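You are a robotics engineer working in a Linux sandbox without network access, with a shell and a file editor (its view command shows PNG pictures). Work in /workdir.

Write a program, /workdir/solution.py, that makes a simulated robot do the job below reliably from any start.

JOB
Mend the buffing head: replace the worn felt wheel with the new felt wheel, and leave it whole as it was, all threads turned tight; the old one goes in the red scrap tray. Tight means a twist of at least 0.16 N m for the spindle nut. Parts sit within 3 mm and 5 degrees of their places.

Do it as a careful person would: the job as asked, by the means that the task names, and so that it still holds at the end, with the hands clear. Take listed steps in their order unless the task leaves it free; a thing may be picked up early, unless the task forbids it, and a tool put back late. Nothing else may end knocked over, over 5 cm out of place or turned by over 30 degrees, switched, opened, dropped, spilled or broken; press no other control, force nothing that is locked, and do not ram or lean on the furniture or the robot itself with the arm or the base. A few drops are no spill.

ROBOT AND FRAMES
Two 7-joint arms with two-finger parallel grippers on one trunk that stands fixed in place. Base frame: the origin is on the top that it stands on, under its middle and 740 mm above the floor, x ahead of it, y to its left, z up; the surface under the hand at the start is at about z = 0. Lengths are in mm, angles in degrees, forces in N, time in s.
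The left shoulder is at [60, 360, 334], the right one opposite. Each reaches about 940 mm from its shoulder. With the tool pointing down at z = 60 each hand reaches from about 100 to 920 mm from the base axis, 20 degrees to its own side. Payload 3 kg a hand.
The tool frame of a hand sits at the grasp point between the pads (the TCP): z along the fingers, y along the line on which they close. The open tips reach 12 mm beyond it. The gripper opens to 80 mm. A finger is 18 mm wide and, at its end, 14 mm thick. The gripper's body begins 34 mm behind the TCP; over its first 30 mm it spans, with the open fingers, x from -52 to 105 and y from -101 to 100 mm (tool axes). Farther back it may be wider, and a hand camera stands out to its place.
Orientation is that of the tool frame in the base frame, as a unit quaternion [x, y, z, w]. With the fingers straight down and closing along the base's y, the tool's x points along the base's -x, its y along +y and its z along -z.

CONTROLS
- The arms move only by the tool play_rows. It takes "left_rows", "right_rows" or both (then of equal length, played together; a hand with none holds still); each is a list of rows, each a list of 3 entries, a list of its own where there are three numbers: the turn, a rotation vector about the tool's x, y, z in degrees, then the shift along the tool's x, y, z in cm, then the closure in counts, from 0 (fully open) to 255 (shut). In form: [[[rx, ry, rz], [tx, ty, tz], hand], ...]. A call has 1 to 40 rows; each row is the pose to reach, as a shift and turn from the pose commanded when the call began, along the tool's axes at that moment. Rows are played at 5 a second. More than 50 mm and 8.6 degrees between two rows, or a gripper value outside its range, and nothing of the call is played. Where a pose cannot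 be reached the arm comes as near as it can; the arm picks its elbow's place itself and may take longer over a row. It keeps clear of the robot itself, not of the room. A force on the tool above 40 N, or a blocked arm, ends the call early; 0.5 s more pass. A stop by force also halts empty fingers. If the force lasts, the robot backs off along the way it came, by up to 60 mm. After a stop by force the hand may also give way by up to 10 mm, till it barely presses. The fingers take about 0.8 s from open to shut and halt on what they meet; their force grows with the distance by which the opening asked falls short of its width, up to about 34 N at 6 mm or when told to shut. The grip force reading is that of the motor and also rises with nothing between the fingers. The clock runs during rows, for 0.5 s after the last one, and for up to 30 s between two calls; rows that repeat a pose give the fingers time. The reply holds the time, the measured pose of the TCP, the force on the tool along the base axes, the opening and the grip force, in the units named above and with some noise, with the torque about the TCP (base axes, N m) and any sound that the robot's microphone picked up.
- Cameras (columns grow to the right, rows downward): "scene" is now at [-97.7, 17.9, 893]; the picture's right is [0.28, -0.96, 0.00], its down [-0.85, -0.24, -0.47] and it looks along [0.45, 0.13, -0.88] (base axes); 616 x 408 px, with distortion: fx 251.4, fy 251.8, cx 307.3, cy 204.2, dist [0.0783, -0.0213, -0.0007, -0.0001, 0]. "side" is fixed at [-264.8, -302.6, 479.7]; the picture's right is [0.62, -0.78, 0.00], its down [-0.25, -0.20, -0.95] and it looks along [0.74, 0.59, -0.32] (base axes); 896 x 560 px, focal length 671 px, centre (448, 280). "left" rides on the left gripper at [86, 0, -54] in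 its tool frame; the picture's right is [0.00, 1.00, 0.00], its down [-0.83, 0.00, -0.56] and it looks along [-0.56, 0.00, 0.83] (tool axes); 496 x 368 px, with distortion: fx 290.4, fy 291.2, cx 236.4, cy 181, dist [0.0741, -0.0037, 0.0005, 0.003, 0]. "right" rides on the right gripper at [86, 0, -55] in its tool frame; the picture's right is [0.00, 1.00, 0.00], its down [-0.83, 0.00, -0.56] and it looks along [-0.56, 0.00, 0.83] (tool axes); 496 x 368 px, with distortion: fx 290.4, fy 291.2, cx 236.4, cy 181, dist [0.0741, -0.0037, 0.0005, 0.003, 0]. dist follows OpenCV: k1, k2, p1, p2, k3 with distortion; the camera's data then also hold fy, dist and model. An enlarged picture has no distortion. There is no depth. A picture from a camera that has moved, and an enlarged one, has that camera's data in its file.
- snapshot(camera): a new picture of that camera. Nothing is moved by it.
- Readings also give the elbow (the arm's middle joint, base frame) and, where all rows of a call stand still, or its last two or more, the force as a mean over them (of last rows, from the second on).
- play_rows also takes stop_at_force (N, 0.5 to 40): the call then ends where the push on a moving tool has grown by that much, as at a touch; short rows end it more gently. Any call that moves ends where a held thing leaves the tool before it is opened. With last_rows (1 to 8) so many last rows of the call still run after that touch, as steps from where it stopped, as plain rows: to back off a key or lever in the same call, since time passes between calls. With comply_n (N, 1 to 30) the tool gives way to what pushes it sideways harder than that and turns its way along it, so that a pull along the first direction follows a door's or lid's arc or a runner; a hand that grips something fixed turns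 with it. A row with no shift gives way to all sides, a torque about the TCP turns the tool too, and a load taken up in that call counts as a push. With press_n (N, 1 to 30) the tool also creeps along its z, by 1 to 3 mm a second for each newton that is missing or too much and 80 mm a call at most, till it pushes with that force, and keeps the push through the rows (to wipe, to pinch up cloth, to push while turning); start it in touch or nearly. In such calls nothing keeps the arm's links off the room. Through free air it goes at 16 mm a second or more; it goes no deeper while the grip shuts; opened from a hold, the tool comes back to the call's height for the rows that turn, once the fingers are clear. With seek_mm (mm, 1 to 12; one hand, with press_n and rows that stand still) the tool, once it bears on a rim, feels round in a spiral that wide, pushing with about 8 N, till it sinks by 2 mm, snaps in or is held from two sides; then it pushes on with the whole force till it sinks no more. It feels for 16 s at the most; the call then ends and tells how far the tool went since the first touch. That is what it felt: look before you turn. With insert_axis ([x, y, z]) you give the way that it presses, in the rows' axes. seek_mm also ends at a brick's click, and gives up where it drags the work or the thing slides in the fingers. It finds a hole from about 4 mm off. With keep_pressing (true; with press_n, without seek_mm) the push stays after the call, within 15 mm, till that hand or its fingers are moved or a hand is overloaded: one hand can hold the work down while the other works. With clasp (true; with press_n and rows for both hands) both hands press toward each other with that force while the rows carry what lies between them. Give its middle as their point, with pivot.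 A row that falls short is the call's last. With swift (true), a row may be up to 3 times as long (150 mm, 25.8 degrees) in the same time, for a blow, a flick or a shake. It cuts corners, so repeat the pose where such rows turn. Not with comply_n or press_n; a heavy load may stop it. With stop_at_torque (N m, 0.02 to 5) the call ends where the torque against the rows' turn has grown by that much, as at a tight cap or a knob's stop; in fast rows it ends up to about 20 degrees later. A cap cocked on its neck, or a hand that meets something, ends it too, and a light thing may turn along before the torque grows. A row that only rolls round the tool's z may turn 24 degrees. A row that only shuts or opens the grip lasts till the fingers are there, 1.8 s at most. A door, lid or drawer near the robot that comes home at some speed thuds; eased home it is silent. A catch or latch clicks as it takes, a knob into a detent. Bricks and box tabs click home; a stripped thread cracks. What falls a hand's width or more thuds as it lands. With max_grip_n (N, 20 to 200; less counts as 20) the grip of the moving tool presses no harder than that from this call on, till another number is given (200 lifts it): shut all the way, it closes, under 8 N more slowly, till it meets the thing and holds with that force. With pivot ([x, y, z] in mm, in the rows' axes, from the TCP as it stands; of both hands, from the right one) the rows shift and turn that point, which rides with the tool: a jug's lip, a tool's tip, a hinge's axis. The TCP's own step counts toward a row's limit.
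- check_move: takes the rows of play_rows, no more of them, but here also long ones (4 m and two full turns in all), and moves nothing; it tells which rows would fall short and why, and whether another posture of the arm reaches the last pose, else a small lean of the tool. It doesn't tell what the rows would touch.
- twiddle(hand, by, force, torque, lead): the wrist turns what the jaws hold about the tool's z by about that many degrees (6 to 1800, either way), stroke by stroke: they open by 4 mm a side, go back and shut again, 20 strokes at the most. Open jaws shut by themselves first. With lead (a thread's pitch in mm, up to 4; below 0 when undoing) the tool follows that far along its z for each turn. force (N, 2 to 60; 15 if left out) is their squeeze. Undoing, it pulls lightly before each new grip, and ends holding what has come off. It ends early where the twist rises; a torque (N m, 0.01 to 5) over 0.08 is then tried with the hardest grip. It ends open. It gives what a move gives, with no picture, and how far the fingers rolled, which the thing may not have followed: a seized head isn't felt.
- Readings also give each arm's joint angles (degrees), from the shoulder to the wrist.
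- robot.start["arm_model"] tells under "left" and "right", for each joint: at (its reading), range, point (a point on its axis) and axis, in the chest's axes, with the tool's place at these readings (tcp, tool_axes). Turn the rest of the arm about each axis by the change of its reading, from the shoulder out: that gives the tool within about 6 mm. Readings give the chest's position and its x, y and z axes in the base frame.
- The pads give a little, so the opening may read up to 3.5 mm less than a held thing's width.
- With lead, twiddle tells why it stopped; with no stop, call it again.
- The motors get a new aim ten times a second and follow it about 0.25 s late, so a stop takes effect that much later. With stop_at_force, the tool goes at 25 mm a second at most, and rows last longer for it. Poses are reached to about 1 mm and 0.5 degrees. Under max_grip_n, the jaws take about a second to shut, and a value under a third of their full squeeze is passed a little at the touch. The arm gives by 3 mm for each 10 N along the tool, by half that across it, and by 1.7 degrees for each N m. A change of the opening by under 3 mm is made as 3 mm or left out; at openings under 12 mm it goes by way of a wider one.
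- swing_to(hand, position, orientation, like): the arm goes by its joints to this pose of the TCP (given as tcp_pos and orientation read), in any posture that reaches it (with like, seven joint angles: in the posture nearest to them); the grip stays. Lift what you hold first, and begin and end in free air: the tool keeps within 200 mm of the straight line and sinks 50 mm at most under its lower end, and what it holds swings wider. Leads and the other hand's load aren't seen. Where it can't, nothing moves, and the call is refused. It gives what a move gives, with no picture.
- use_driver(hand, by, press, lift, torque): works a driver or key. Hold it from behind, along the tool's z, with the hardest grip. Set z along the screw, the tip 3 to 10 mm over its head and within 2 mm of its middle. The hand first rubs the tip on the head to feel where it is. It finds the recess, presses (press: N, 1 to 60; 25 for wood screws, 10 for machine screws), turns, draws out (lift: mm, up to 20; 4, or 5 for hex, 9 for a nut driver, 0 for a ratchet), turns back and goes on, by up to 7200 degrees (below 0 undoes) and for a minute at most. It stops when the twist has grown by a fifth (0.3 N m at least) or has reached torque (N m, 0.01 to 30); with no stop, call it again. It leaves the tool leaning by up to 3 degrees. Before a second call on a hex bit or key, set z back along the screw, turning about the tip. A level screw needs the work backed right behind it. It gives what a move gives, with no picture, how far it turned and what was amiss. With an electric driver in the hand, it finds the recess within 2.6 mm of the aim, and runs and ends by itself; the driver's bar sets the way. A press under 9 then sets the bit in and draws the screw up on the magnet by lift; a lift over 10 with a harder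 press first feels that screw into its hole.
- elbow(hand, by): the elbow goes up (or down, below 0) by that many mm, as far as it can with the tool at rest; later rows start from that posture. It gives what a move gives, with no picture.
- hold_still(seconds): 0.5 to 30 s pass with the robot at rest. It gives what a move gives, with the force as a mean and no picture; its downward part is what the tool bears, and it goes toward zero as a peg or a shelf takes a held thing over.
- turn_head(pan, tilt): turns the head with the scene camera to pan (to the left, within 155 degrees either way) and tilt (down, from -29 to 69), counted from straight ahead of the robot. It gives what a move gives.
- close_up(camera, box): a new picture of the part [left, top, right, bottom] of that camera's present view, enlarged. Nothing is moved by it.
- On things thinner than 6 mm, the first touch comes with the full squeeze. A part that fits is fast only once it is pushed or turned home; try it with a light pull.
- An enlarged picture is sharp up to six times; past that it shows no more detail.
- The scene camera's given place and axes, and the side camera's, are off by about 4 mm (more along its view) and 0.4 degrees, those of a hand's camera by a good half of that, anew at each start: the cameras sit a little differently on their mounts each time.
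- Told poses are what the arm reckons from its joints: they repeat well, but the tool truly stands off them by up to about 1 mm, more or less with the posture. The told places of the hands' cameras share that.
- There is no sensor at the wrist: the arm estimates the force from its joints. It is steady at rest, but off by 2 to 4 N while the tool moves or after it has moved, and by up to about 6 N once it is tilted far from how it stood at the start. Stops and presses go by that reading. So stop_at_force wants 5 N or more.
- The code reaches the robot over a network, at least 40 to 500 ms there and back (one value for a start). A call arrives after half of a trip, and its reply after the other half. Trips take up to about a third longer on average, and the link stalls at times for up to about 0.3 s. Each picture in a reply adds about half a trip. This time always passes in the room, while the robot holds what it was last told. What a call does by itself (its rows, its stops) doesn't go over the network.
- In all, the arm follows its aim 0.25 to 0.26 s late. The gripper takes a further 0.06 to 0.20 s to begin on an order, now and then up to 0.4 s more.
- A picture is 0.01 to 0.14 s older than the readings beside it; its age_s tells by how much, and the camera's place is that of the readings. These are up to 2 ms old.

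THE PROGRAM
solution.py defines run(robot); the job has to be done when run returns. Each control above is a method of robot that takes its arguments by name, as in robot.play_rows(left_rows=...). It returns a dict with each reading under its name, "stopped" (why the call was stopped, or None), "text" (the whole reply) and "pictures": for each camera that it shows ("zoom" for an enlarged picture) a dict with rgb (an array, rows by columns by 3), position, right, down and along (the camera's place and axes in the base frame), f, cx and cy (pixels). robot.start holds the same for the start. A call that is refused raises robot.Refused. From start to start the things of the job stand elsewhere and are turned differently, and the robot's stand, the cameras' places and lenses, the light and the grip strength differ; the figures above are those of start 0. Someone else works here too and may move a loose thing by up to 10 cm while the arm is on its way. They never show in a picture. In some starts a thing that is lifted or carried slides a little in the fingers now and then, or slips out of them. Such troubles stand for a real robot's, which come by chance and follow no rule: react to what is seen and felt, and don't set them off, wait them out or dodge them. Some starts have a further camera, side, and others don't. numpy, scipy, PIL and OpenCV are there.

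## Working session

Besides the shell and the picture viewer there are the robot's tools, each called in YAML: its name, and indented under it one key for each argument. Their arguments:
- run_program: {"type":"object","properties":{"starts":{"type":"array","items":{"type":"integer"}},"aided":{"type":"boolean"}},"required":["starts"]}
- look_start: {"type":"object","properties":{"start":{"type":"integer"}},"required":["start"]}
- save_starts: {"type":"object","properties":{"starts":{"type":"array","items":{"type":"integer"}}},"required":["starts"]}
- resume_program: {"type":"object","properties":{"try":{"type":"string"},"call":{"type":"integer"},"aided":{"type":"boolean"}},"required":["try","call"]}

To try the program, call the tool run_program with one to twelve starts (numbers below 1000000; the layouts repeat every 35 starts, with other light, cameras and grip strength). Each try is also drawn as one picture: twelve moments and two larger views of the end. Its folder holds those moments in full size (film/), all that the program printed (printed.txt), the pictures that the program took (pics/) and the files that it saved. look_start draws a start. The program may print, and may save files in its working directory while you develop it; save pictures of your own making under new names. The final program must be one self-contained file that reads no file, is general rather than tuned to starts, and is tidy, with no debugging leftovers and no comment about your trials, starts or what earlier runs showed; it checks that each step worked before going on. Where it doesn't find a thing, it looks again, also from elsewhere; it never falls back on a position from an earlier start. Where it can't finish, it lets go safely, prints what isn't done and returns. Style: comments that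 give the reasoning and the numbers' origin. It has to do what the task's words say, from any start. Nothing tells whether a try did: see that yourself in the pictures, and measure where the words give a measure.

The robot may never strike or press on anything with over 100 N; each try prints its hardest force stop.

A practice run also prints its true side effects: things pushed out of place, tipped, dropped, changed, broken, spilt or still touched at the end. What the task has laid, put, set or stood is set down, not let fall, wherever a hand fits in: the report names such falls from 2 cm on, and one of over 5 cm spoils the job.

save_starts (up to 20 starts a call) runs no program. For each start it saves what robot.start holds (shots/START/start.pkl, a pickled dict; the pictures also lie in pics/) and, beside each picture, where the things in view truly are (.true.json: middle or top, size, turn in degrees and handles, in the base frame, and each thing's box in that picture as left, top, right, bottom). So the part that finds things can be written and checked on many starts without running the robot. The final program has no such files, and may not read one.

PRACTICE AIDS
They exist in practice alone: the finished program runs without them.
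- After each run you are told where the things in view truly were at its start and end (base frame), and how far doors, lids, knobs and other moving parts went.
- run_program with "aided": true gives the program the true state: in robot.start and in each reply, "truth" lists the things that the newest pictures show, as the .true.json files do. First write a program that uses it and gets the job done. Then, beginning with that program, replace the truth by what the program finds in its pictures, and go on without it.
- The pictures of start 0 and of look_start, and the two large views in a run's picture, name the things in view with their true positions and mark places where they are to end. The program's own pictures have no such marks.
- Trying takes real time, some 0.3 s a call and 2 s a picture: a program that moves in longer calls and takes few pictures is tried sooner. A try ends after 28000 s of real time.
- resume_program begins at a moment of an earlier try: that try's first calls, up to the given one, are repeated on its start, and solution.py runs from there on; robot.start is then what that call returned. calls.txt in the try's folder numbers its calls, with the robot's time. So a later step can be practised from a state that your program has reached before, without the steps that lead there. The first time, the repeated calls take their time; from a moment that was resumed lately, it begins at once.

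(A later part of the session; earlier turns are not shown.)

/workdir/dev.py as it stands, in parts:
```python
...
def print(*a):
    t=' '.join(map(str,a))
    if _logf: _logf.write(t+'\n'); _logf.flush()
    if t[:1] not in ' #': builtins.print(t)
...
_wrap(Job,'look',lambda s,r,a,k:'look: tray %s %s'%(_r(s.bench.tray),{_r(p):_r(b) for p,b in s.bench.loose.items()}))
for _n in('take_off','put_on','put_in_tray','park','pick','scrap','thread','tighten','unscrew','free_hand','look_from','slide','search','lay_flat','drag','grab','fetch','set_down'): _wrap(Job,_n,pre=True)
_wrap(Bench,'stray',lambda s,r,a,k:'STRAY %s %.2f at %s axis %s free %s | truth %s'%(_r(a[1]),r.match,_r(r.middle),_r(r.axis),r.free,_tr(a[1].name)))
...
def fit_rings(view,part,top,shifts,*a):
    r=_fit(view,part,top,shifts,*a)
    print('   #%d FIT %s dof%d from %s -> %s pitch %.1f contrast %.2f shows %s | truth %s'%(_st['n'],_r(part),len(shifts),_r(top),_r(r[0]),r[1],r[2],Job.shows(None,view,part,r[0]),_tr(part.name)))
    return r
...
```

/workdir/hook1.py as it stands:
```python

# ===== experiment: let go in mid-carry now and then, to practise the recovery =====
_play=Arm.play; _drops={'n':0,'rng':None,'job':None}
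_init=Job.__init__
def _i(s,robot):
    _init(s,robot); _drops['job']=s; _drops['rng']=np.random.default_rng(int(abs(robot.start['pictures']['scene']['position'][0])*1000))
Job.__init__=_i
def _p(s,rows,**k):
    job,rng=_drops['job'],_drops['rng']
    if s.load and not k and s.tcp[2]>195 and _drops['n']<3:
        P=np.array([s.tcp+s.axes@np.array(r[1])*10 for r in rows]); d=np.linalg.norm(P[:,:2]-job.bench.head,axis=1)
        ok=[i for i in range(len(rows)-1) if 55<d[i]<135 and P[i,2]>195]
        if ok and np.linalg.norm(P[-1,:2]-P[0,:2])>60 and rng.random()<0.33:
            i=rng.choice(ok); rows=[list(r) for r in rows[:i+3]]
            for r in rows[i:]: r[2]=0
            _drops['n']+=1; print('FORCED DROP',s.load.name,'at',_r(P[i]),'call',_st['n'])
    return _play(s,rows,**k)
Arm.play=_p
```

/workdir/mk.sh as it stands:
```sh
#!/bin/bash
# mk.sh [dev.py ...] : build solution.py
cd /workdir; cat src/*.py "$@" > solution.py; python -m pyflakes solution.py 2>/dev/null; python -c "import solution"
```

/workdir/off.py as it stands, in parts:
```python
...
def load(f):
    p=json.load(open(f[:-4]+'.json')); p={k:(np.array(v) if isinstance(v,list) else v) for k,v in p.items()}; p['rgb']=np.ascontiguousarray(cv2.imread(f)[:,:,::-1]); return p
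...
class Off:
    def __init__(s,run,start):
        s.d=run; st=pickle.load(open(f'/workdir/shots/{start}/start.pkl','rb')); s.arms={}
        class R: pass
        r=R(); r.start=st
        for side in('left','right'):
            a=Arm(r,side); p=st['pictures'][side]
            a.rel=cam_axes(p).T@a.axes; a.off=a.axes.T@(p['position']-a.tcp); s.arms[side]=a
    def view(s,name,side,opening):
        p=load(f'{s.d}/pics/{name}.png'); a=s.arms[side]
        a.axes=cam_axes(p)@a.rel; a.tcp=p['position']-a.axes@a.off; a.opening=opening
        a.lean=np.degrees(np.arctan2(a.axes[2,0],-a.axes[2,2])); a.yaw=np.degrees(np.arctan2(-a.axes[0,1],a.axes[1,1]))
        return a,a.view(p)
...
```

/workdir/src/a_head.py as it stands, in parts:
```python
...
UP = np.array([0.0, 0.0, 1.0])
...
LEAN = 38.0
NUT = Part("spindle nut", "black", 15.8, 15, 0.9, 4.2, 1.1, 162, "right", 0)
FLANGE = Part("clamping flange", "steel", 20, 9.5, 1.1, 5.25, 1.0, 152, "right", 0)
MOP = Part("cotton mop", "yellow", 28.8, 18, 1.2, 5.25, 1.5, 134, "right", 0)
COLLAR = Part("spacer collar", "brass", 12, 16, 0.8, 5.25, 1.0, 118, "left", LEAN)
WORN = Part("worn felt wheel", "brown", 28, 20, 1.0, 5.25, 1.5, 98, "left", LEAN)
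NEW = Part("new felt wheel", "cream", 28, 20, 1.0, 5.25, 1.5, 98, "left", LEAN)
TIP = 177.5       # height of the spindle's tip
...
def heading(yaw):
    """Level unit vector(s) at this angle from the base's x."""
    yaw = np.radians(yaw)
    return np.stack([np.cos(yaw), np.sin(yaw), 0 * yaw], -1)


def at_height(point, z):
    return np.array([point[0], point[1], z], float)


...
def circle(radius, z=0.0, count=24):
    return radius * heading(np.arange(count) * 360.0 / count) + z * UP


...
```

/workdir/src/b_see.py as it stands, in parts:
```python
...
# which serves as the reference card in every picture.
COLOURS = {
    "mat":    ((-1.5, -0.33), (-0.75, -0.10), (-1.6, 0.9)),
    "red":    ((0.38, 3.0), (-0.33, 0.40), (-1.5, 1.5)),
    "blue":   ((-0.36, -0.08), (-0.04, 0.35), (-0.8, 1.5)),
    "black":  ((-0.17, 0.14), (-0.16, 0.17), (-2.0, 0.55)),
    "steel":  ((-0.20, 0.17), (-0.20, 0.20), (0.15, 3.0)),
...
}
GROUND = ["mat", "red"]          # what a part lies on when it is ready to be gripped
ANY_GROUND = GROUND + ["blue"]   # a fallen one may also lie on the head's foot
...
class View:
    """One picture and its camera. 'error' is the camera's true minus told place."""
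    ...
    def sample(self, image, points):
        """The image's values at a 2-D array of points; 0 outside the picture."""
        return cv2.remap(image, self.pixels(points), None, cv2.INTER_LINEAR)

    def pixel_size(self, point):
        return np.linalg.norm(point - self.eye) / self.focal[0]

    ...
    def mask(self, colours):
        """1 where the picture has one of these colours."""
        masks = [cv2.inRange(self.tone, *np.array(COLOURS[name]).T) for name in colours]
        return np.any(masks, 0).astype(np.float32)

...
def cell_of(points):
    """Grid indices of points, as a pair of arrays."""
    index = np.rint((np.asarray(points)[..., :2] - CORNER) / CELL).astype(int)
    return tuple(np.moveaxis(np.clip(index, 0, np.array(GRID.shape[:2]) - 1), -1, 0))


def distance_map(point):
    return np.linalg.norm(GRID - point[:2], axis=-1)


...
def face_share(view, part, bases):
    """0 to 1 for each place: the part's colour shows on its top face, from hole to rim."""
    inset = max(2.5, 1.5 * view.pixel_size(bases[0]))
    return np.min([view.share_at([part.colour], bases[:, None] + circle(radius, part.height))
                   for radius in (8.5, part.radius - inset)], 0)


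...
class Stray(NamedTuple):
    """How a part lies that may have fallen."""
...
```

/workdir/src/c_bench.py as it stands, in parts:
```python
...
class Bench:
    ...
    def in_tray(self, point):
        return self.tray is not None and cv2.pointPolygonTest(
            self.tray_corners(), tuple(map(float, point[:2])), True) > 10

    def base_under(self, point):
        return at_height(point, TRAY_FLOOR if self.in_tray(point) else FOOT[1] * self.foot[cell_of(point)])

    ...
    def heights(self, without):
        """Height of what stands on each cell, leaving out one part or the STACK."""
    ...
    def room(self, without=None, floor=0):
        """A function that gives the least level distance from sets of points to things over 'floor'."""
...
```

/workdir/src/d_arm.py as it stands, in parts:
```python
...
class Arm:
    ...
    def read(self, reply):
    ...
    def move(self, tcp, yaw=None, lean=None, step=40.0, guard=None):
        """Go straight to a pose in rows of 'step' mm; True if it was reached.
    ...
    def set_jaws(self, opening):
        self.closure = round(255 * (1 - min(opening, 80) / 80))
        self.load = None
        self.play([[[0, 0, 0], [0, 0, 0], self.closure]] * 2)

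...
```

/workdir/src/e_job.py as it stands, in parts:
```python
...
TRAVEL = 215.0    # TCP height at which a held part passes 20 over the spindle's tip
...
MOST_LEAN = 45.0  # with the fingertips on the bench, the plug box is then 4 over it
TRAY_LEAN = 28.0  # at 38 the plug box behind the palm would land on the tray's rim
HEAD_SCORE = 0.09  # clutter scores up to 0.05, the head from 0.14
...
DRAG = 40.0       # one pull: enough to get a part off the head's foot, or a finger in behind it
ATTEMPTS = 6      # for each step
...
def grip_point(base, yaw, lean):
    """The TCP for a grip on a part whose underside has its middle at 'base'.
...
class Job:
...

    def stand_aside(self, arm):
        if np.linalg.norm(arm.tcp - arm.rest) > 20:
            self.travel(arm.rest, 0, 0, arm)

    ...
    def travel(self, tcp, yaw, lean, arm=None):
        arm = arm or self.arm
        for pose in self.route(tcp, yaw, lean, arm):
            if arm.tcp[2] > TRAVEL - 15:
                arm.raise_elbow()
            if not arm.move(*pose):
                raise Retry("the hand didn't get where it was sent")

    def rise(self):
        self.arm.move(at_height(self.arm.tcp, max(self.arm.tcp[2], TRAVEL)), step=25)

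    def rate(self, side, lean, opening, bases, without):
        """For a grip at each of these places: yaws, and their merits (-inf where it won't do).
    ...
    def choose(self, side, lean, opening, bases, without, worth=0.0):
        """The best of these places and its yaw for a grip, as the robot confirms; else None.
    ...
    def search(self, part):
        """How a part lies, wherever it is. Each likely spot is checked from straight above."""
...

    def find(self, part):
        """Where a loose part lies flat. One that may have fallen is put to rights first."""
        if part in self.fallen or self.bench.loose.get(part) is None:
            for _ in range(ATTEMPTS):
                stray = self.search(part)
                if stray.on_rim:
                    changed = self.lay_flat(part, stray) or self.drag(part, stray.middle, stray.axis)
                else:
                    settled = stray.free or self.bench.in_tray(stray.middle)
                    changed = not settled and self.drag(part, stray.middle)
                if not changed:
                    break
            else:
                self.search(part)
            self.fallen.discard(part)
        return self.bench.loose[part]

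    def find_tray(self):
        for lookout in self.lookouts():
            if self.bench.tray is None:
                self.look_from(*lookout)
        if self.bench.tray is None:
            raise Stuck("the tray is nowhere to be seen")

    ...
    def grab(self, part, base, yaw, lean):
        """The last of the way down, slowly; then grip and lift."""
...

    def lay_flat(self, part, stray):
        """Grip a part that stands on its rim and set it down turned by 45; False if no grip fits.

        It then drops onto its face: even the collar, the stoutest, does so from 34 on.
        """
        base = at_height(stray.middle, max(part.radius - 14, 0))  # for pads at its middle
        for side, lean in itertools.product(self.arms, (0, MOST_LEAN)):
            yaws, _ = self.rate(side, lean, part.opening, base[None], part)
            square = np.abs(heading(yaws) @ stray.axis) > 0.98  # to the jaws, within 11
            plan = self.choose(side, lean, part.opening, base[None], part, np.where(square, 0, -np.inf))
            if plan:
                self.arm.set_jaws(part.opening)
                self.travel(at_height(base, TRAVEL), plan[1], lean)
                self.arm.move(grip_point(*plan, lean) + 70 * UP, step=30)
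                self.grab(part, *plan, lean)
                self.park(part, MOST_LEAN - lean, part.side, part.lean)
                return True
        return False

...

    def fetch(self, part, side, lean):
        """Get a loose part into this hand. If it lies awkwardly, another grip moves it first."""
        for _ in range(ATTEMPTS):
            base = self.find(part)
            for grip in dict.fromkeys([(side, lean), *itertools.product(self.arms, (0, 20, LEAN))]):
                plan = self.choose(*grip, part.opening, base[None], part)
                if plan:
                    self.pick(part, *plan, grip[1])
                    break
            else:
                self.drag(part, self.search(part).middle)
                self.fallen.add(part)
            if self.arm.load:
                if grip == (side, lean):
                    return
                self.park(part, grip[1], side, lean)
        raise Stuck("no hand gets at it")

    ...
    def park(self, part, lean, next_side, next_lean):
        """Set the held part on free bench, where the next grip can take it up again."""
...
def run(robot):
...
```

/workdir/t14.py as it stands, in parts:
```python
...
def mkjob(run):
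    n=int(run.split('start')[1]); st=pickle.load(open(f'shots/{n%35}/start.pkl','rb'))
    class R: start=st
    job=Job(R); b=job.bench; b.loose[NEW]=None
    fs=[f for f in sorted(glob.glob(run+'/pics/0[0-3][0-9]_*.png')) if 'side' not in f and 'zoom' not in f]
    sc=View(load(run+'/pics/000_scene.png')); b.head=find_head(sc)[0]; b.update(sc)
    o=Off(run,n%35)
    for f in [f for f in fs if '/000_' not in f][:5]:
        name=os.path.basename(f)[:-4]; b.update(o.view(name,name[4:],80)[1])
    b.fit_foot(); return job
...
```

View /workdir/v/a.png

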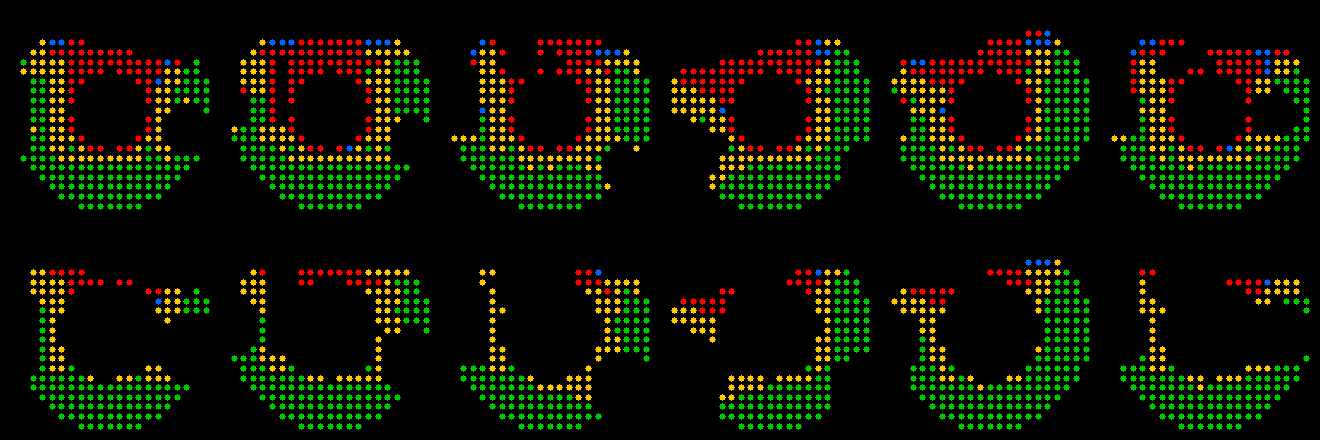

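```bash
cd /workdir && cat > ed.py <<'EOF'
def sub(p,*pairs):
    s=open(p).read()
    for a,b in zip(pairs[::2],pairs[1::2]):
        assert s.count(a)==1,(p,a,s.count(a)); s=s.replace(a,b)
    open(p,'w').write(s)
def between(p,a,b,new):
    s=open(p).read(); i=s.index(a); j=s.index(b,i); open(p,'w').write(s[:i]+new+s[j:])
EOF
python - <<'EOF'
from ed import *
p='src/e_job.py'
between(p,'    def find(self, part):','    def find_tray(self):','''    def find(self, part):
        """Where a loose part lies flat. One that may have fallen is put to rights first."""
        if part in self.fallen or self.bench.loose.get(part) is None:
            stray = self.search(part)
            for _ in range(ATTEMPTS):
                settled = not stray.on_rim and (stray.free or self.bench.in_tray(stray.middle))
                if settled or not (self.regrip(part, stray) or self.drag(part, stray)):
                    break
                stray = self.search(part)
            self.fallen.discard(part)
        return self.bench.loose[part]

''')
between(p,'    def lay_flat(self','    def fetch(self','''    def regrip(self, part, stray):
        """Grip a fallen part as it lies and park it; False if no grip fits.

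        One that stands on its rim is set down turned by 45. It then drops onto its
        face: even the collar, the stoutest, does so from 34 on.
        """
        base = self.bench.base_under(stray.middle)
        leans = [(lean, lean) for lean in (0, 20, LEAN, BACK_LEAN)]  # to grip and to park
        if stray.on_rim:
            base[2] += max(part.radius - 14, 0)  # for pads at its middle
            leans = [(0, MOST_LEAN), (MOST_LEAN, 0), (BACK_LEAN, BACK_LEAN + MOST_LEAN)]
        for (lean, then), side in itertools.product(leans, self.sides_for(base)):
            yaws, _ = self.rate(side, lean, part.opening, base[None], part)
            # The jaws have to close square to the axis of one on its rim, within 11.
            askew = stray.on_rim & (np.abs(heading(yaws) @ stray.axis) < 0.98)
            plan = self.choose(side, lean, part.opening, base[None], part, np.where(askew, -np.inf, 0))
            if plan:
                self.arm.set_jaws(part.opening)
                self.travel(at_height(base, TRAVEL), plan[1], lean)
                self.arm.move(grip_point(*plan, lean) + 70 * UP, step=30)
                self.grab(part, *plan, lean)
                self.park(part, then, part.side, part.lean)
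                return True
        return False

    def plan_drag(self, part, stray, top):
        """The way to pull, and the place, yaw and lean for the fingertips; else None."""
        base = self.bench.base_under(stray.middle)
        # One on its rim goes along its axis only, or it would roll off.
        ways = np.array([stray.axis, -stray.axis]) if stray.on_rim else circle(1, count=12)
        path = base + DRAG * np.multiply.outer([0, 0.5, 1, 2], ways)
        space = self.bench.room(part, base[2])(path[:, :, None])
        passable = space[1:3].min(0) > np.minimum(space[0], part.radius) - 3
        # Toward open bench, away from the head, and toward the robot, away from the leaflet.
        worth = (np.minimum(space, 50) + 0.3 * np.linalg.norm(path[..., :2] - self.bench.head, axis=-1)
                 - 0.3 * path[..., 0])[2:].sum(0)
        ways = [ways[i] for i in np.argsort(-worth) if passable[i]]
        for way, lean, side in itertools.product(ways[:6], (20, 40, BACK_LEAN, 55, 0), self.sides_for(base)):
            # Behind its middle is better: there it can't rear up and jam under the fingers.
            starts = base + top * UP - np.outer([0.5 * part.radius * (not stray.on_rim), 0], way)
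            _, at_end = self.rate(side, lean, 0, starts + DRAG * way, part)
            plan = at_end.max() > -np.inf and self.choose(side, lean, 0, starts, part, at_end + [[40], [0]])
            if plan:
                return way, *plan, lean
        return None

    def drag(self, part, stray):
        """Pull a part toward the open with the shut fingertips on its top; False if there's no way.

        That needs far less room than a grip, and the pads hold better than the mat does.
        """
        plan = self.plan_drag(part, stray, 2 * part.radius if stray.on_rim else part.height)
        if not plan:
            return False
        way, start, yaw, lean = plan
        arm, tcp = self.arm, grip_point(start, yaw, lean)
        arm.set_jaws(0)
        self.travel(at_height(tcp, TRAVEL), yaw, lean)
        arm.move(tcp + 60 * UP, step=30)
        if not arm.move(tcp - 9 * UP, step=4, guard=6):
            arm.move(arm.tcp - 2 * UP)  # the arm's give turns this into 5 to 8 N
            arm.move(arm.tcp + DRAG * way, step=3, guard=12)
            self.bench.loose[part] = self.bench.base_under(stray.middle + arm.tcp - tcp)
        self.rise()
        arm.set_jaws(80)
        return True

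''')
sub(p,'''                self.drag(part, self.search(part).middle)
                self.fallen.add(part)
''','''                stray = self.search(part)
                self.fallen.add(part)
                if not self.regrip(part, stray):
                    self.drag(part, stray)
''','''    def stand_aside(self, arm):''','''    def sides_for(self, point):
        """Both hands, first the one whose shoulder is nearer to a point."""
        return sorted(self.arms, key=lambda side: np.linalg.norm(self.arms[side].joints.shoulder - point))

    def stand_aside(self, arm):''','''TRAY_LEAN =''','''BACK_LEAN = -20.0  # leaning the other way, the camera is 15 over it
TRAY_LEAN =''')
sub('dev.py',"'lay_flat'","'regrip'")
EOF
cat > t16.py <<'EOF'
from t14 import *
def one(run):
    job=mkjob(run); b=job.bench; out=[]
    job.use=lambda s:None; job.route=lambda *a:[0]; 
    for a in job.arms.values(): a.reaches=lambda r:True
    b.loose={}; b.free|=False
    rng=np.random.default_rng(int(run.split('start')[1])); hs=b.heights(None)
    cases=[(WORN,[410,323]) if '789' in run else (COLLAR,[414,153]) if '864' in run else (COLLAR,[417,123])]
    while len(cases)<7:
        P=[COLLAR,WORN,NUT][rng.integers(3)]; p=b.head+rng.uniform(60,125)*heading(rng.uniform(50,310))[:2]
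        if hs[distance_map(p)<P.radius].max()<=8 and not b.in_tray(p): cases.append((P,p))
    for P,p in cases:
        p=at_height(p,0); path=[np.round(p[:2]-b.head).astype(int).tolist()]; res='long'
        for k in range(6):
            base=b.base_under(p)
            if any(job.rate(s,l,P.opening,base[None],P)[1].max()>-np.inf for l in (0,20,38,-20) for s in job.arms): res='OK'; break
            plan=job.plan_drag(P,Stray(1,p,UP,False),P.height)
            if not plan: res='STUCK'; break
            p=p+DRAG*plan[0]; path.append((np.round(p[:2]-b.head).astype(int).tolist(),plan[3],int(np.linalg.norm(plan[1][:2]-base[:2])>1)))
        out.append('%s %s %s %s'%(run[-3:],P.name[:6],res,path))
    return '\n'.join(out)
print('\n'.join(Pool(2).map(one,sorted(glob.glob('runs/019_*')))))
EOF
time python t16.py
```

```text
247 spacer STUCK [[69, -83]]
247 spacer OK [[-97, -47]]
247 spindl OK [[-92, 31]]
247 spacer OK [[-37, -86], ([-57, -120], 20, 1)]
247 worn f OK [[-9, -91], ([-29, -126], 20, 0)]
247 worn f OK [[0, 115]]
247 spindl OK [[-73, 52], ([-113, 52], 40, 1)]
536 spacer OK [[57, -84], ([57, -124], 20, 1)]
536 spacer OK [[-36, 108]]
536 worn f OK [[-40, 97], ([-75, 117], 20, 1)]
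536 spindl OK [[-91, 0], ([-131, 0], 20, 0)]
536 worn f OK [[-46, -106]]
536 spindl OK [[-106, -21]]
536 spacer OK [[-82, 49], ([-122, 49], 20, 1)]
572 spacer STUCK [[64, -90]]
572 worn f OK [[-62, -107], ([-96, -127], 20, 1)]
572 spacer OK [[-47, -89], ([-82, -109], 20, 0)]
572 spacer STUCK [[-63, 103]]
572 spindl STUCK [[60, 100]]
572 spacer STUCK [[25, -88]]
572 spindl OK [[-72, 87], ([-106, 107], 20, 1)]
608 spacer OK [[61, -92], ([41, -127], 20, 0)]
608 spindl OK [[-109, -60]]
608 spindl STUCK [[4, 77]]
608 spindl OK [[-22, -79], ([-22, -119], -20.0, 0)]
608 spacer OK [[11, -84], ([-9, -118], 40, 1)]
608 spacer OK [[-80, 91]]
608 spindl OK [[44, -57], ([24, -92], -20.0, 0), ([4, -127], 20, 1)]
644 spacer STUCK [[53, -84]]
644 worn f OK [[-53, 63], ([-93, 63], 40, 0)]
644 spindl OK [[-75, 54], ([-115, 54], 40, 1)]
644 spacer STUCK [[-21, 71]]
644 spindl OK [[-74, 23], ([-114, 23], 55, 0)]
644 spacer OK [[-7, 113]]
644 spacer STUCK [[43, 84]]
680 spacer STUCK [[68, -88]]
680 spacer OK [[-78, 63], ([-118, 63], 20, 1)]
680 spindl STUCK [[0, -75]]
680 spacer OK [[7, -114], ([7, -154], 20, 1)]
680 worn f OK [[41, -74], ([41, -114], 40, 0)]
680 spacer STUCK [[-35, -82]]
680 spacer STUCK [[-56, 33]]
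716 spacer STUCK [[61, -76]]
716 worn f OK [[-73, -93], ([-108, -113], 20, 0)]
716 spindl STUCK [[3, -101]]
716 spindl OK [[47, 110]]
716 spacer OK [[-31, -70], ([-71, -70], -20.0, 1)]
716 worn f OK [[-73, 78], ([-108, 98], 20, 1)]
716 worn f OK [[39, 111]]
789 worn f STUCK [[50, 122], ([90, 122], 0, 1)]
789 spacer STUCK [[45, 55]]
789 worn f OK [[-97, 31]]
789 spacer OK [[-91, -10], ([-131, -10], 20, 0)]
789 spindl OK [[-88, -76]]
789 spacer OK [[-86, 15], ([-126, 15], 20, 0)]
789 worn f OK [[-102, 52]]
825 spacer STUCK [[62, -86]]
825 spacer OK [[-1, -102], ([-21, -137], 20, 1)]
825 spacer OK [[-72, 52]]
825 spindl STUCK [[36, -68]]
825 worn f OK [[-87, 85]]
825 spacer OK [[-10, 109]]
825 worn f OK [[-19, -112], ([-19, -152], 20, 0)]
864 spacer STUCK [[50, -58]]
864 worn f OK [[-74, 46], ([-114, 46], 40, 0)]
864 spacer OK [[-117, -33]]
864 worn f OK [[-43, -110]]
864 spindl STUCK [[0, 108], ([0, 148], 20, 0), ([20, 113], 0, 0), ([20, 153], 0, 0)]
864 worn f OK [[-34, -74], ([-74, -74], -20.0, 1), ([-108, -54], -20.0, 0)]
864 worn f long [[16, 120], ([16, 160], 0, 0), ([16, 120], 0, 0), ([16, 160], 0, 0), ([16, 120], 0, 0), ([16, 160], 0, 0), ([16, 120], 0, 0)]
900 spacer OK [[62, -84], ([42, -119], 20, 0)]
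900 spacer STUCK [[-25, -66]]
900 worn f OK [[-19, 111]]
900 worn f OK [[-68, 63]]
900 spacer STUCK [[27, 68]]
900 spacer OK [[10, 121]]
900 spindl OK [[-62, -71]]
936 spacer STUCK [[63, -84]]
936 spacer OK [[-24, 96], ([-59, 116], 20, 1)]
936 worn f OK [[-85, 43]]
936 spindl OK [[46, 76], ([26, 110], 20, 1)]
936 worn f OK [[-85, -65]]
936 spacer STUCK [[38, 97]]
936 worn f OK [[42, 86], ([8, 106], 20, 0)]
real	2m13.082s
user	3m28.412s
sys	0m38.669s
```

```bash
cd /workdir && sed -i 's/b.head=find_head(sc)\[0\]/b.head=np.array([365.,210])/' t14.py && python - <<'EOF'
from ed import *
sub('t16.py',"b.loose={}; b.free|=False","b.free|=distance_map(b.loose[NEW])<45; b.loose={}")
EOF
cat > t17.py <<'EOF'
from t14 import *
ims=[]
for run,p in (('runs/019_start936',[417,123]),('runs/019_start789',[410,323]),('runs/019_start864',[414,153]),('runs/019_start644',[417,123])):
    job=mkjob(run); b=job.bench; h=b.heights(None)
    im=cv2.applyColorMap((np.sqrt(h/270)*255).astype(np.uint8),cv2.COLORMAP_JET); im[h==0]=0
    cv2.circle(im,cell_of(np.array(p,float))[::-1],6,(255,255,255),1)
    ims.append(cv2.resize(im[110:380,180:460][::-1,::-1],None,fx=1.3,fy=1.3,interpolation=cv2.INTER_NEAREST))
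cv2.imwrite('v/a.png',np.hstack(ims))
EOF
python t17.py; python t16.py | grep -v ' OK '
```

```text
572 spindl STUCK [[60, 100]]
608 spindl STUCK [[4, 77]]
608 spindl STUCK [[-13, 101]]
644 spacer STUCK [[52, -87]]
644 spindl STUCK [[-74, 23]]
644 spacer STUCK [[43, 84]]
680 spacer STUCK [[7, 65]]
716 spacer STUCK [[52, -87]]
789 worn f STUCK [[45, 113]]
789 spacer STUCK [[45, 55]]
789 spacer STUCK [[-63, 17]]
825 spacer STUCK [[52, -87]]
825 spindl STUCK [[36, -68]]
864 spacer STUCK [[49, -57]]
864 spindl STUCK [[0, 108], ([0, 148], 20, 0), ([20, 182], 0, 1)]
864 worn f long [[16, 120], ([16, 160], 0, 0), ([16, 120], 0, 1), ([16, 160], 0, 0), ([16, 120], 0, 1), ([16, 160], 0, 0), ([16, 120], 0, 1)]
900 spacer STUCK [[-25, -66]]
900 spacer STUCK [[27, 68]]
936 spacer STUCK [[52, -87]]
936 spindl STUCK [[40, -98]]
```

View /workdir/v/a.png

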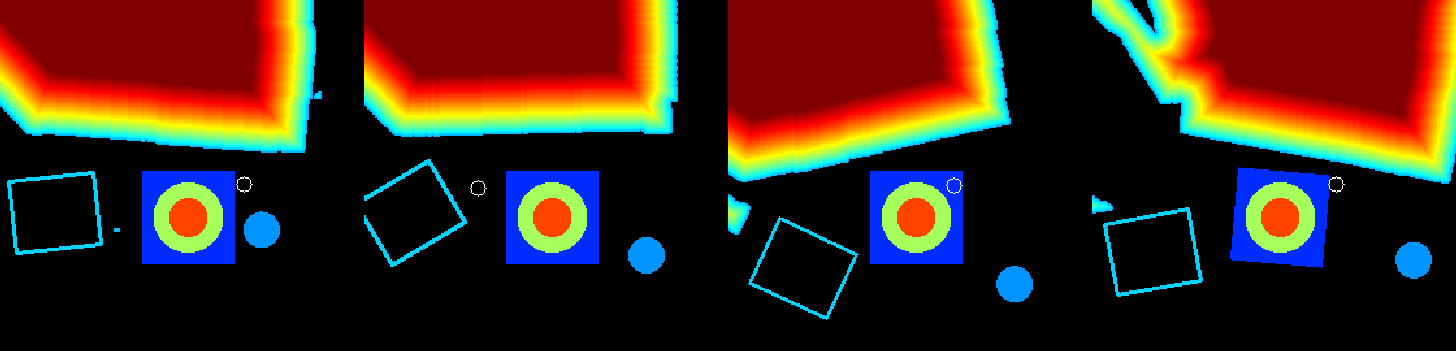

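```bash
cd /workdir && cat > t18.py <<'EOF'
from off import *
ims=[]
for f in ('runs/019_start608/pics/242_zoom.png','runs/019_start608/pics/227_zoom.png','runs/019_start936/pics/311_zoom.png','runs/019_start864/pics/224_zoom.png','runs/019_start247/pics/284_zoom.png','runs/019_start680/pics/'+sorted(x for x in os.listdir('runs/019_start680/pics') if 'zoom.png' in x)[1]):
    v=View(load(f)); m=v.mask(['brass'])
    t=v.tone; cand=(t[...,1]<-0.12)&(t[...,0]>-0.2)&(t[...,2]>0.6)
    ys,xs=np.nonzero(cand); c=np.median(np.c_[xs,ys],0).astype(int)
    near=np.hypot(*(np.mgrid[:t.shape[0],:t.shape[1]]-c[::-1,None,None]))<9/v.pixel_size(v.eye*[1,1,0])
    sel=cand&near
    print(f[9:],'rgb',np.median(v.rgb[sel],0),'tone',np.percentile(t[sel],[10,50,90],axis=0).round(2).T.tolist(),'in',m[sel].mean().round(2))
    im=v.rgb.astype(np.uint8)[:,:,::-1].copy(); ims.append(cv2.resize(np.vstack([im,np.dstack([m*255]*3).astype(np.uint8)]),(230,340)))
cv2.imwrite('v/a.png',np.hstack(ims))
EOF
python t18.py
```

```text
start608/pics/242_zoom.png rgb [250. 245. 184.] tone [[-0.02, -0.01, 0.02], [-0.29, -0.24, -0.22], [0.94, 1.18, 1.2]] in 0.13
start608/pics/227_zoom.png rgb [248. 234. 166.] tone [[0.01, 0.02, 0.03], [-0.32, -0.31, -0.28], [0.95, 1.16, 1.18]] in 0.94
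start936/pics/311_zoom.png rgb [254.  216.5 139. ] tone [[0.0, 0.09, 0.12], [-0.44, -0.42, -0.39], [0.86, 1.02, 1.09]] in 1.0
start864/pics/224_zoom.png rgb [220. 185. 122.] tone [[0.13, 0.15, 0.16], [-0.44, -0.42, -0.4], [0.87, 1.03, 1.13]] in 1.0
start247/pics/284_zoom.png rgb [254. 252. 175.] tone [[-0.01, 0.0, 0.15], [-0.49, -0.35, -0.26], [0.74, 1.21, 1.25]] in 0.81
start680/pics/180_zoom.png rgb [223. 207. 149.] tone [[0.12, 0.13, 0.14], [-0.41, -0.38, -0.37], [1.01, 1.23, 1.25]] in 1.0
```

View /workdir/v/a.png

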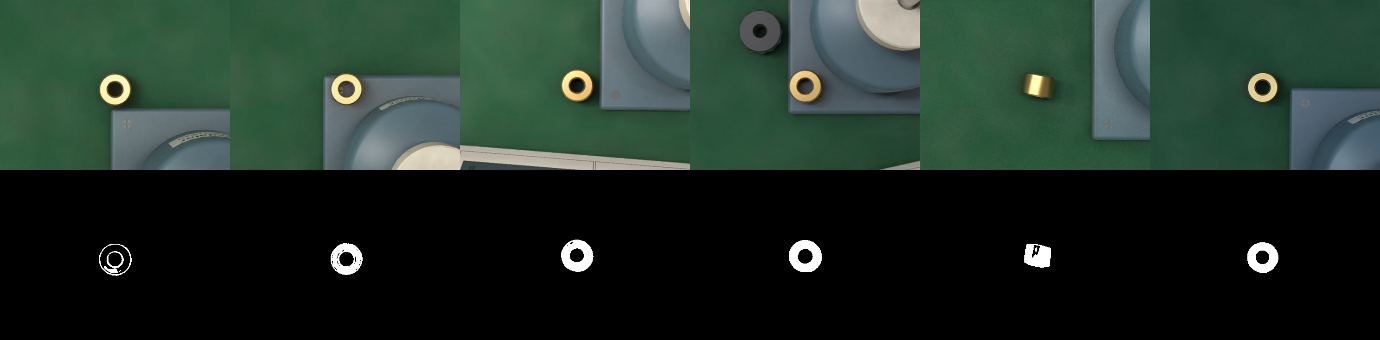

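```bash
cd /workdir && ls runs | cut -c1-3 | uniq -c | tr '\n' ' '; cat > t19.py <<'EOF'
from off import *
from multiprocessing import Pool
cv2.setNumThreads(1)
def one(run):
    out=[]; n=int(run.split('start')[1]); L=n%35
    head=np.array([365,260,0.]) if L in(21,30) else np.array([265,260,0.]) if L==17 else np.array([365,210,0.])
    for f in sorted(glob.glob(run+'/pics/*_left.json')):
        p=json.load(open(f)); e=np.array(p['position'])
        if not(np.linalg.norm(e[:2]-head[:2])<45 and 290<e[2]<325 and p['along'][2]<-.99): continue
        v=View(load(f[:-4]+'png'))
        top,_,c=fit_rings(v,COLLAR,head+134*UP,np.eye(3)[:2],[7,7])
        a=v.sample(v.tone,(top+circle(9))[None])[0]; b=v.sample(v.tone,(top-16*UP+circle(21))[None])[0]; rgb=v.sample(v.rgb,(top+circle(9))[None])[0]
        out.append((f,c,np.median(a,0),np.median(b,0),np.median(rgb,0),face_share(v,COLLAR,(top-16*UP)[None])[0]))
    return out
R=sum(Pool(2).map(one,sorted(glob.glob('runs/01[0-69]_*'))),[])
pickle.dump(R,open('v/t19.pkl','wb')); print(len(R))
im=np.full((600,1300,3),255,np.uint8)
for f,c,a,b,rgb,s in R:
    for k,(t,col) in enumerate(((a,(0,160,0) if s>.4 else (0,0,255)),(b,(255,0,0)))):
        cv2.circle(im,(int(900+t[1]*1200),int(560-(t[2]+.6)*200)),2,col,-1)
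for x in np.arange(-.7,.3,.1): cv2.putText(im,'%.1f'%x,(int(900+x*1200)-12,590),0,.45,(0,0,0)); cv2.line(im,(int(900+x*1200),0),(int(900+x*1200),570),(220,220,220))
for y in np.arange(-.5,2.1,.5): cv2.putText(im,'%.1f'%y,(2,int(560-(y+.6)*200)),0,.45,(0,0,0))
cv2.imwrite('v/a.png',im)
EOF
time python t19.py
```

```text
      1 003       1 004       1 005       1 006       1 007       1 008       1 009       1 010       1 012       4 013       1 014       4 015      12 016      12 017       1 018      12 019 147
real	0m11.401s
user	0m19.827s
sys	0m0.383s
```

View /workdir/v/a.png

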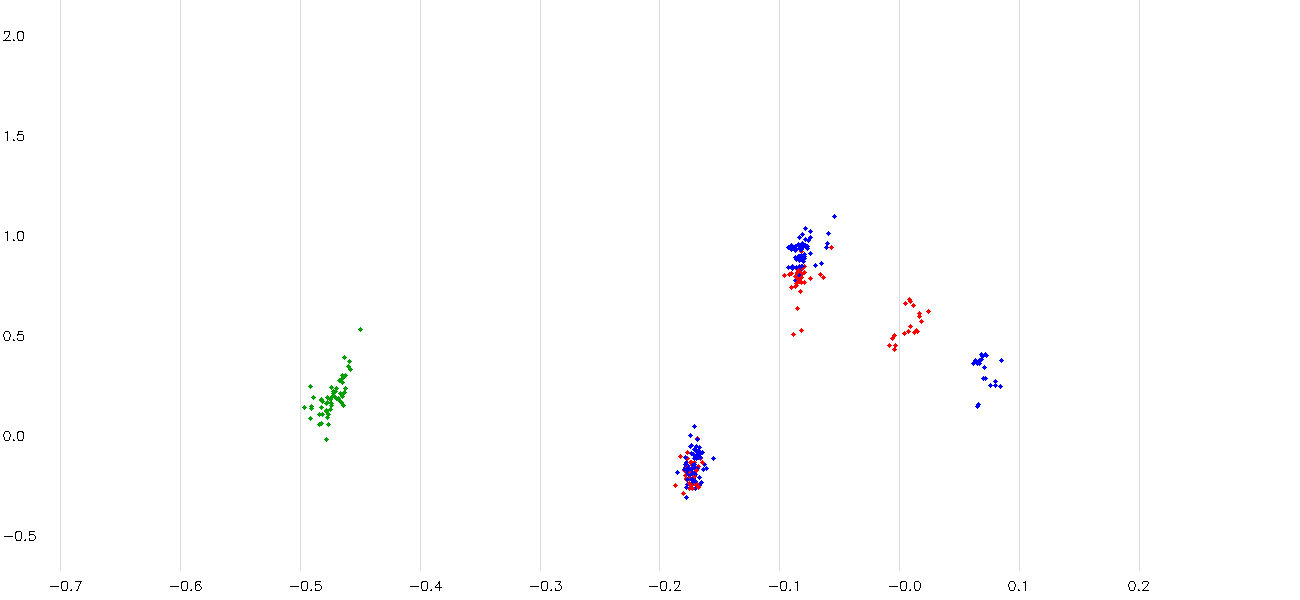

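```bash
cd /workdir && python - <<'EOF'
from ed import *
p='src/b_see.py'
between(p,'COLOURS = {','GROUND = [','''COLOURS = (
    ("mat",    (-1.5, -0.33), (-0.75, -0.10), (-1.6, 0.9)),
    ("red",    (0.38, 3.0),   (-0.33, 0.40),  (-1.5, 1.5)),
    ("blue",   (-0.36, -0.08), (-0.04, 0.35), (-0.8, 1.5)),
    ("black",  (-0.17, 0.14), (-0.16, 0.17),  (-2.0, 0.55)),
    ("steel",  (-0.20, 0.17), (-0.20, 0.20),  (0.15, 3.0)),
    ("yellow", (-0.05, 0.55), (-3.0, -0.70),  (-0.7, 1.8)),
    ("brass",  (-0.03, 0.45), (-0.95, -0.28), (-0.5, 2.2)),
    ("brass",  (-0.10, 0.20), (-0.50, -0.16), (0.85, 2.2)),  # bleached by glare
    ("brown",  (0.03, 0.45),  (-0.50, -0.05), (-1.5, 0.55)),
    ("cream",  (-0.12, 0.17), (-0.28, 0.12),  (0.60, 3.0)))
''')
sub(p,"masks = [cv2.inRange(self.tone, *np.array(COLOURS[name]).T) for name in colours]","masks = [cv2.inRange(self.tone, *np.array(ranges).T) for name, *ranges in COLOURS if name in colours]")
EOF
cat > t20.py <<'EOF'
from off import *
from multiprocessing import Pool
cv2.setNumThreads(1)
def one(run):
    out=[]; n=int(run.split('start')[1]); L=n%35; o=Off(run,L)
    head=np.array([365,260,0.]) if L in(21,30) else np.array([265,260,0.]) if L==17 else np.array([365,210,0.])
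    axis=None
    for f in sorted(glob.glob(run+'/pics/*_right.json')):
        name=os.path.basename(f)[:-5]
        a,v=o.view(name,'right',60)
        if not(np.linalg.norm(a.tcp[:2]-head[:2])<12 and 205<a.tcp[2]<225 and abs(a.lean)<2): continue
        v.eye=v.eye-a.axes@a.camera_error; v.clear[:]=1
        if axis is None: axis=fit_rings(v,NUT,head+177*UP,np.eye(3)[:2],[10,10])[0]
        r=[]
        for part in (NUT,FLANGE,MOP):
            top,_,c=fit_rings(v,part,at_height(axis,(part.seat+TIP)/2+part.height),[UP],[(TIP-part.seat)/2+2])
            r.append((top[2]-part.height-part.seat,c,face_share(v,part,(top-part.height*UP)[None])[0]))
        out.append((f,np.array(r),np.median(v.sample(v.tone,(at_height(axis,161.5)+circle(12))[None])[0],0),np.median(v.sample(v.tone,(at_height(axis,177)+circle(10))[None])[0],0)))
    return out
R=sum(Pool(2).map(one,sorted(glob.glob('runs/01[3-69]_*'))),[])
pickle.dump(R,open('v/t20.pkl','wb')); print(len(R))
import collections
C=collections.defaultdict(list)
for f,r,t,t2 in R: C[tuple(r[:,2]>.4)].append((f,r,t,t2))
for k,L in C.items():
    r=np.array([x[1] for x in L]); print(np.array(k).astype(int),len(L),'share min',r[:,:,2].min(0).round(2),'max',r[:,:,2].max(0).round(2),'contrast',r[:,:,1].min(0).round(2),r[:,:,1].max(0).round(2),'dz',r[:,:,0].min(0).round(1),r[:,:,0].max(0).round(1),'bright',np.percentile([x[2][2] for x in L],[0,50,100]).round(2),np.percentile([x[3][2] for x in L],[0,50,100]).round(2),L[0][0])
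EOF
time python t20.py
```

```text
298
[1 0 0] 174 share min [0.8 0.  0. ] max [1.   0.14 0.  ] contrast [0.43 0.35 0.32] [0.67 0.52 0.47] dz [-0.5 -2.3 -1.4] [ 6.8 22.  45.4] bright [-0.77 -0.58 -0.43] [-0.7  -0.57 -0.42] runs/013_start1/pics/012_right.json
[0 1 0] 61 share min [0.   0.86 0.  ] max [0.1 1.  0. ] contrast [0.26 0.45 0.41] [0.35 0.72 0.56] dz [-1.3 -2.4  7. ] [15.   1.6 11.6] bright [0.6  0.68 0.79] [0.21 0.5  0.68] runs/013_start1/pics/047_right.json
[0 0 1] 59 share min [0.   0.   0.78] max [0.09 0.08 0.83] contrast [0.36 0.38 0.46] [0.47 0.49 0.65] dz [-10.7  -2.2  -1.1] [ 1.5 14.2  2.2] bright [0.13 0.25 0.45] [0.   0.17 0.47] runs/013_start28/pics/064_right.json
[0 0 0] 4 share min [0.  0.1 0. ] max [0.02 0.12 0.  ] contrast [0.4  0.37 0.38] [0.42 0.39 0.4 ] dz [ 0.3 -1.9 12.2] [ 0.6 12.6 13.6] bright [-0.15 -0.12 -0.11] [-0.18 -0.14 -0.09] runs/019_start680/pics/220_right.json
real	0m41.865s
user	1m18.659s
sys	0m2.618s
```

```bash
cd /workdir && ./mk.sh dev.py hook1.py && python -c "print([(s,s%35) for s in [247,644,716,1417,1421,1430,1402,1405,1408,1413,1425,1433]])"
```

```text
[(247, 2), (644, 14), (716, 16), (1417, 17), (1421, 21), (1430, 30), (1402, 2), (1405, 5), (1408, 8), (1413, 13), (1425, 25), (1433, 33)]
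```

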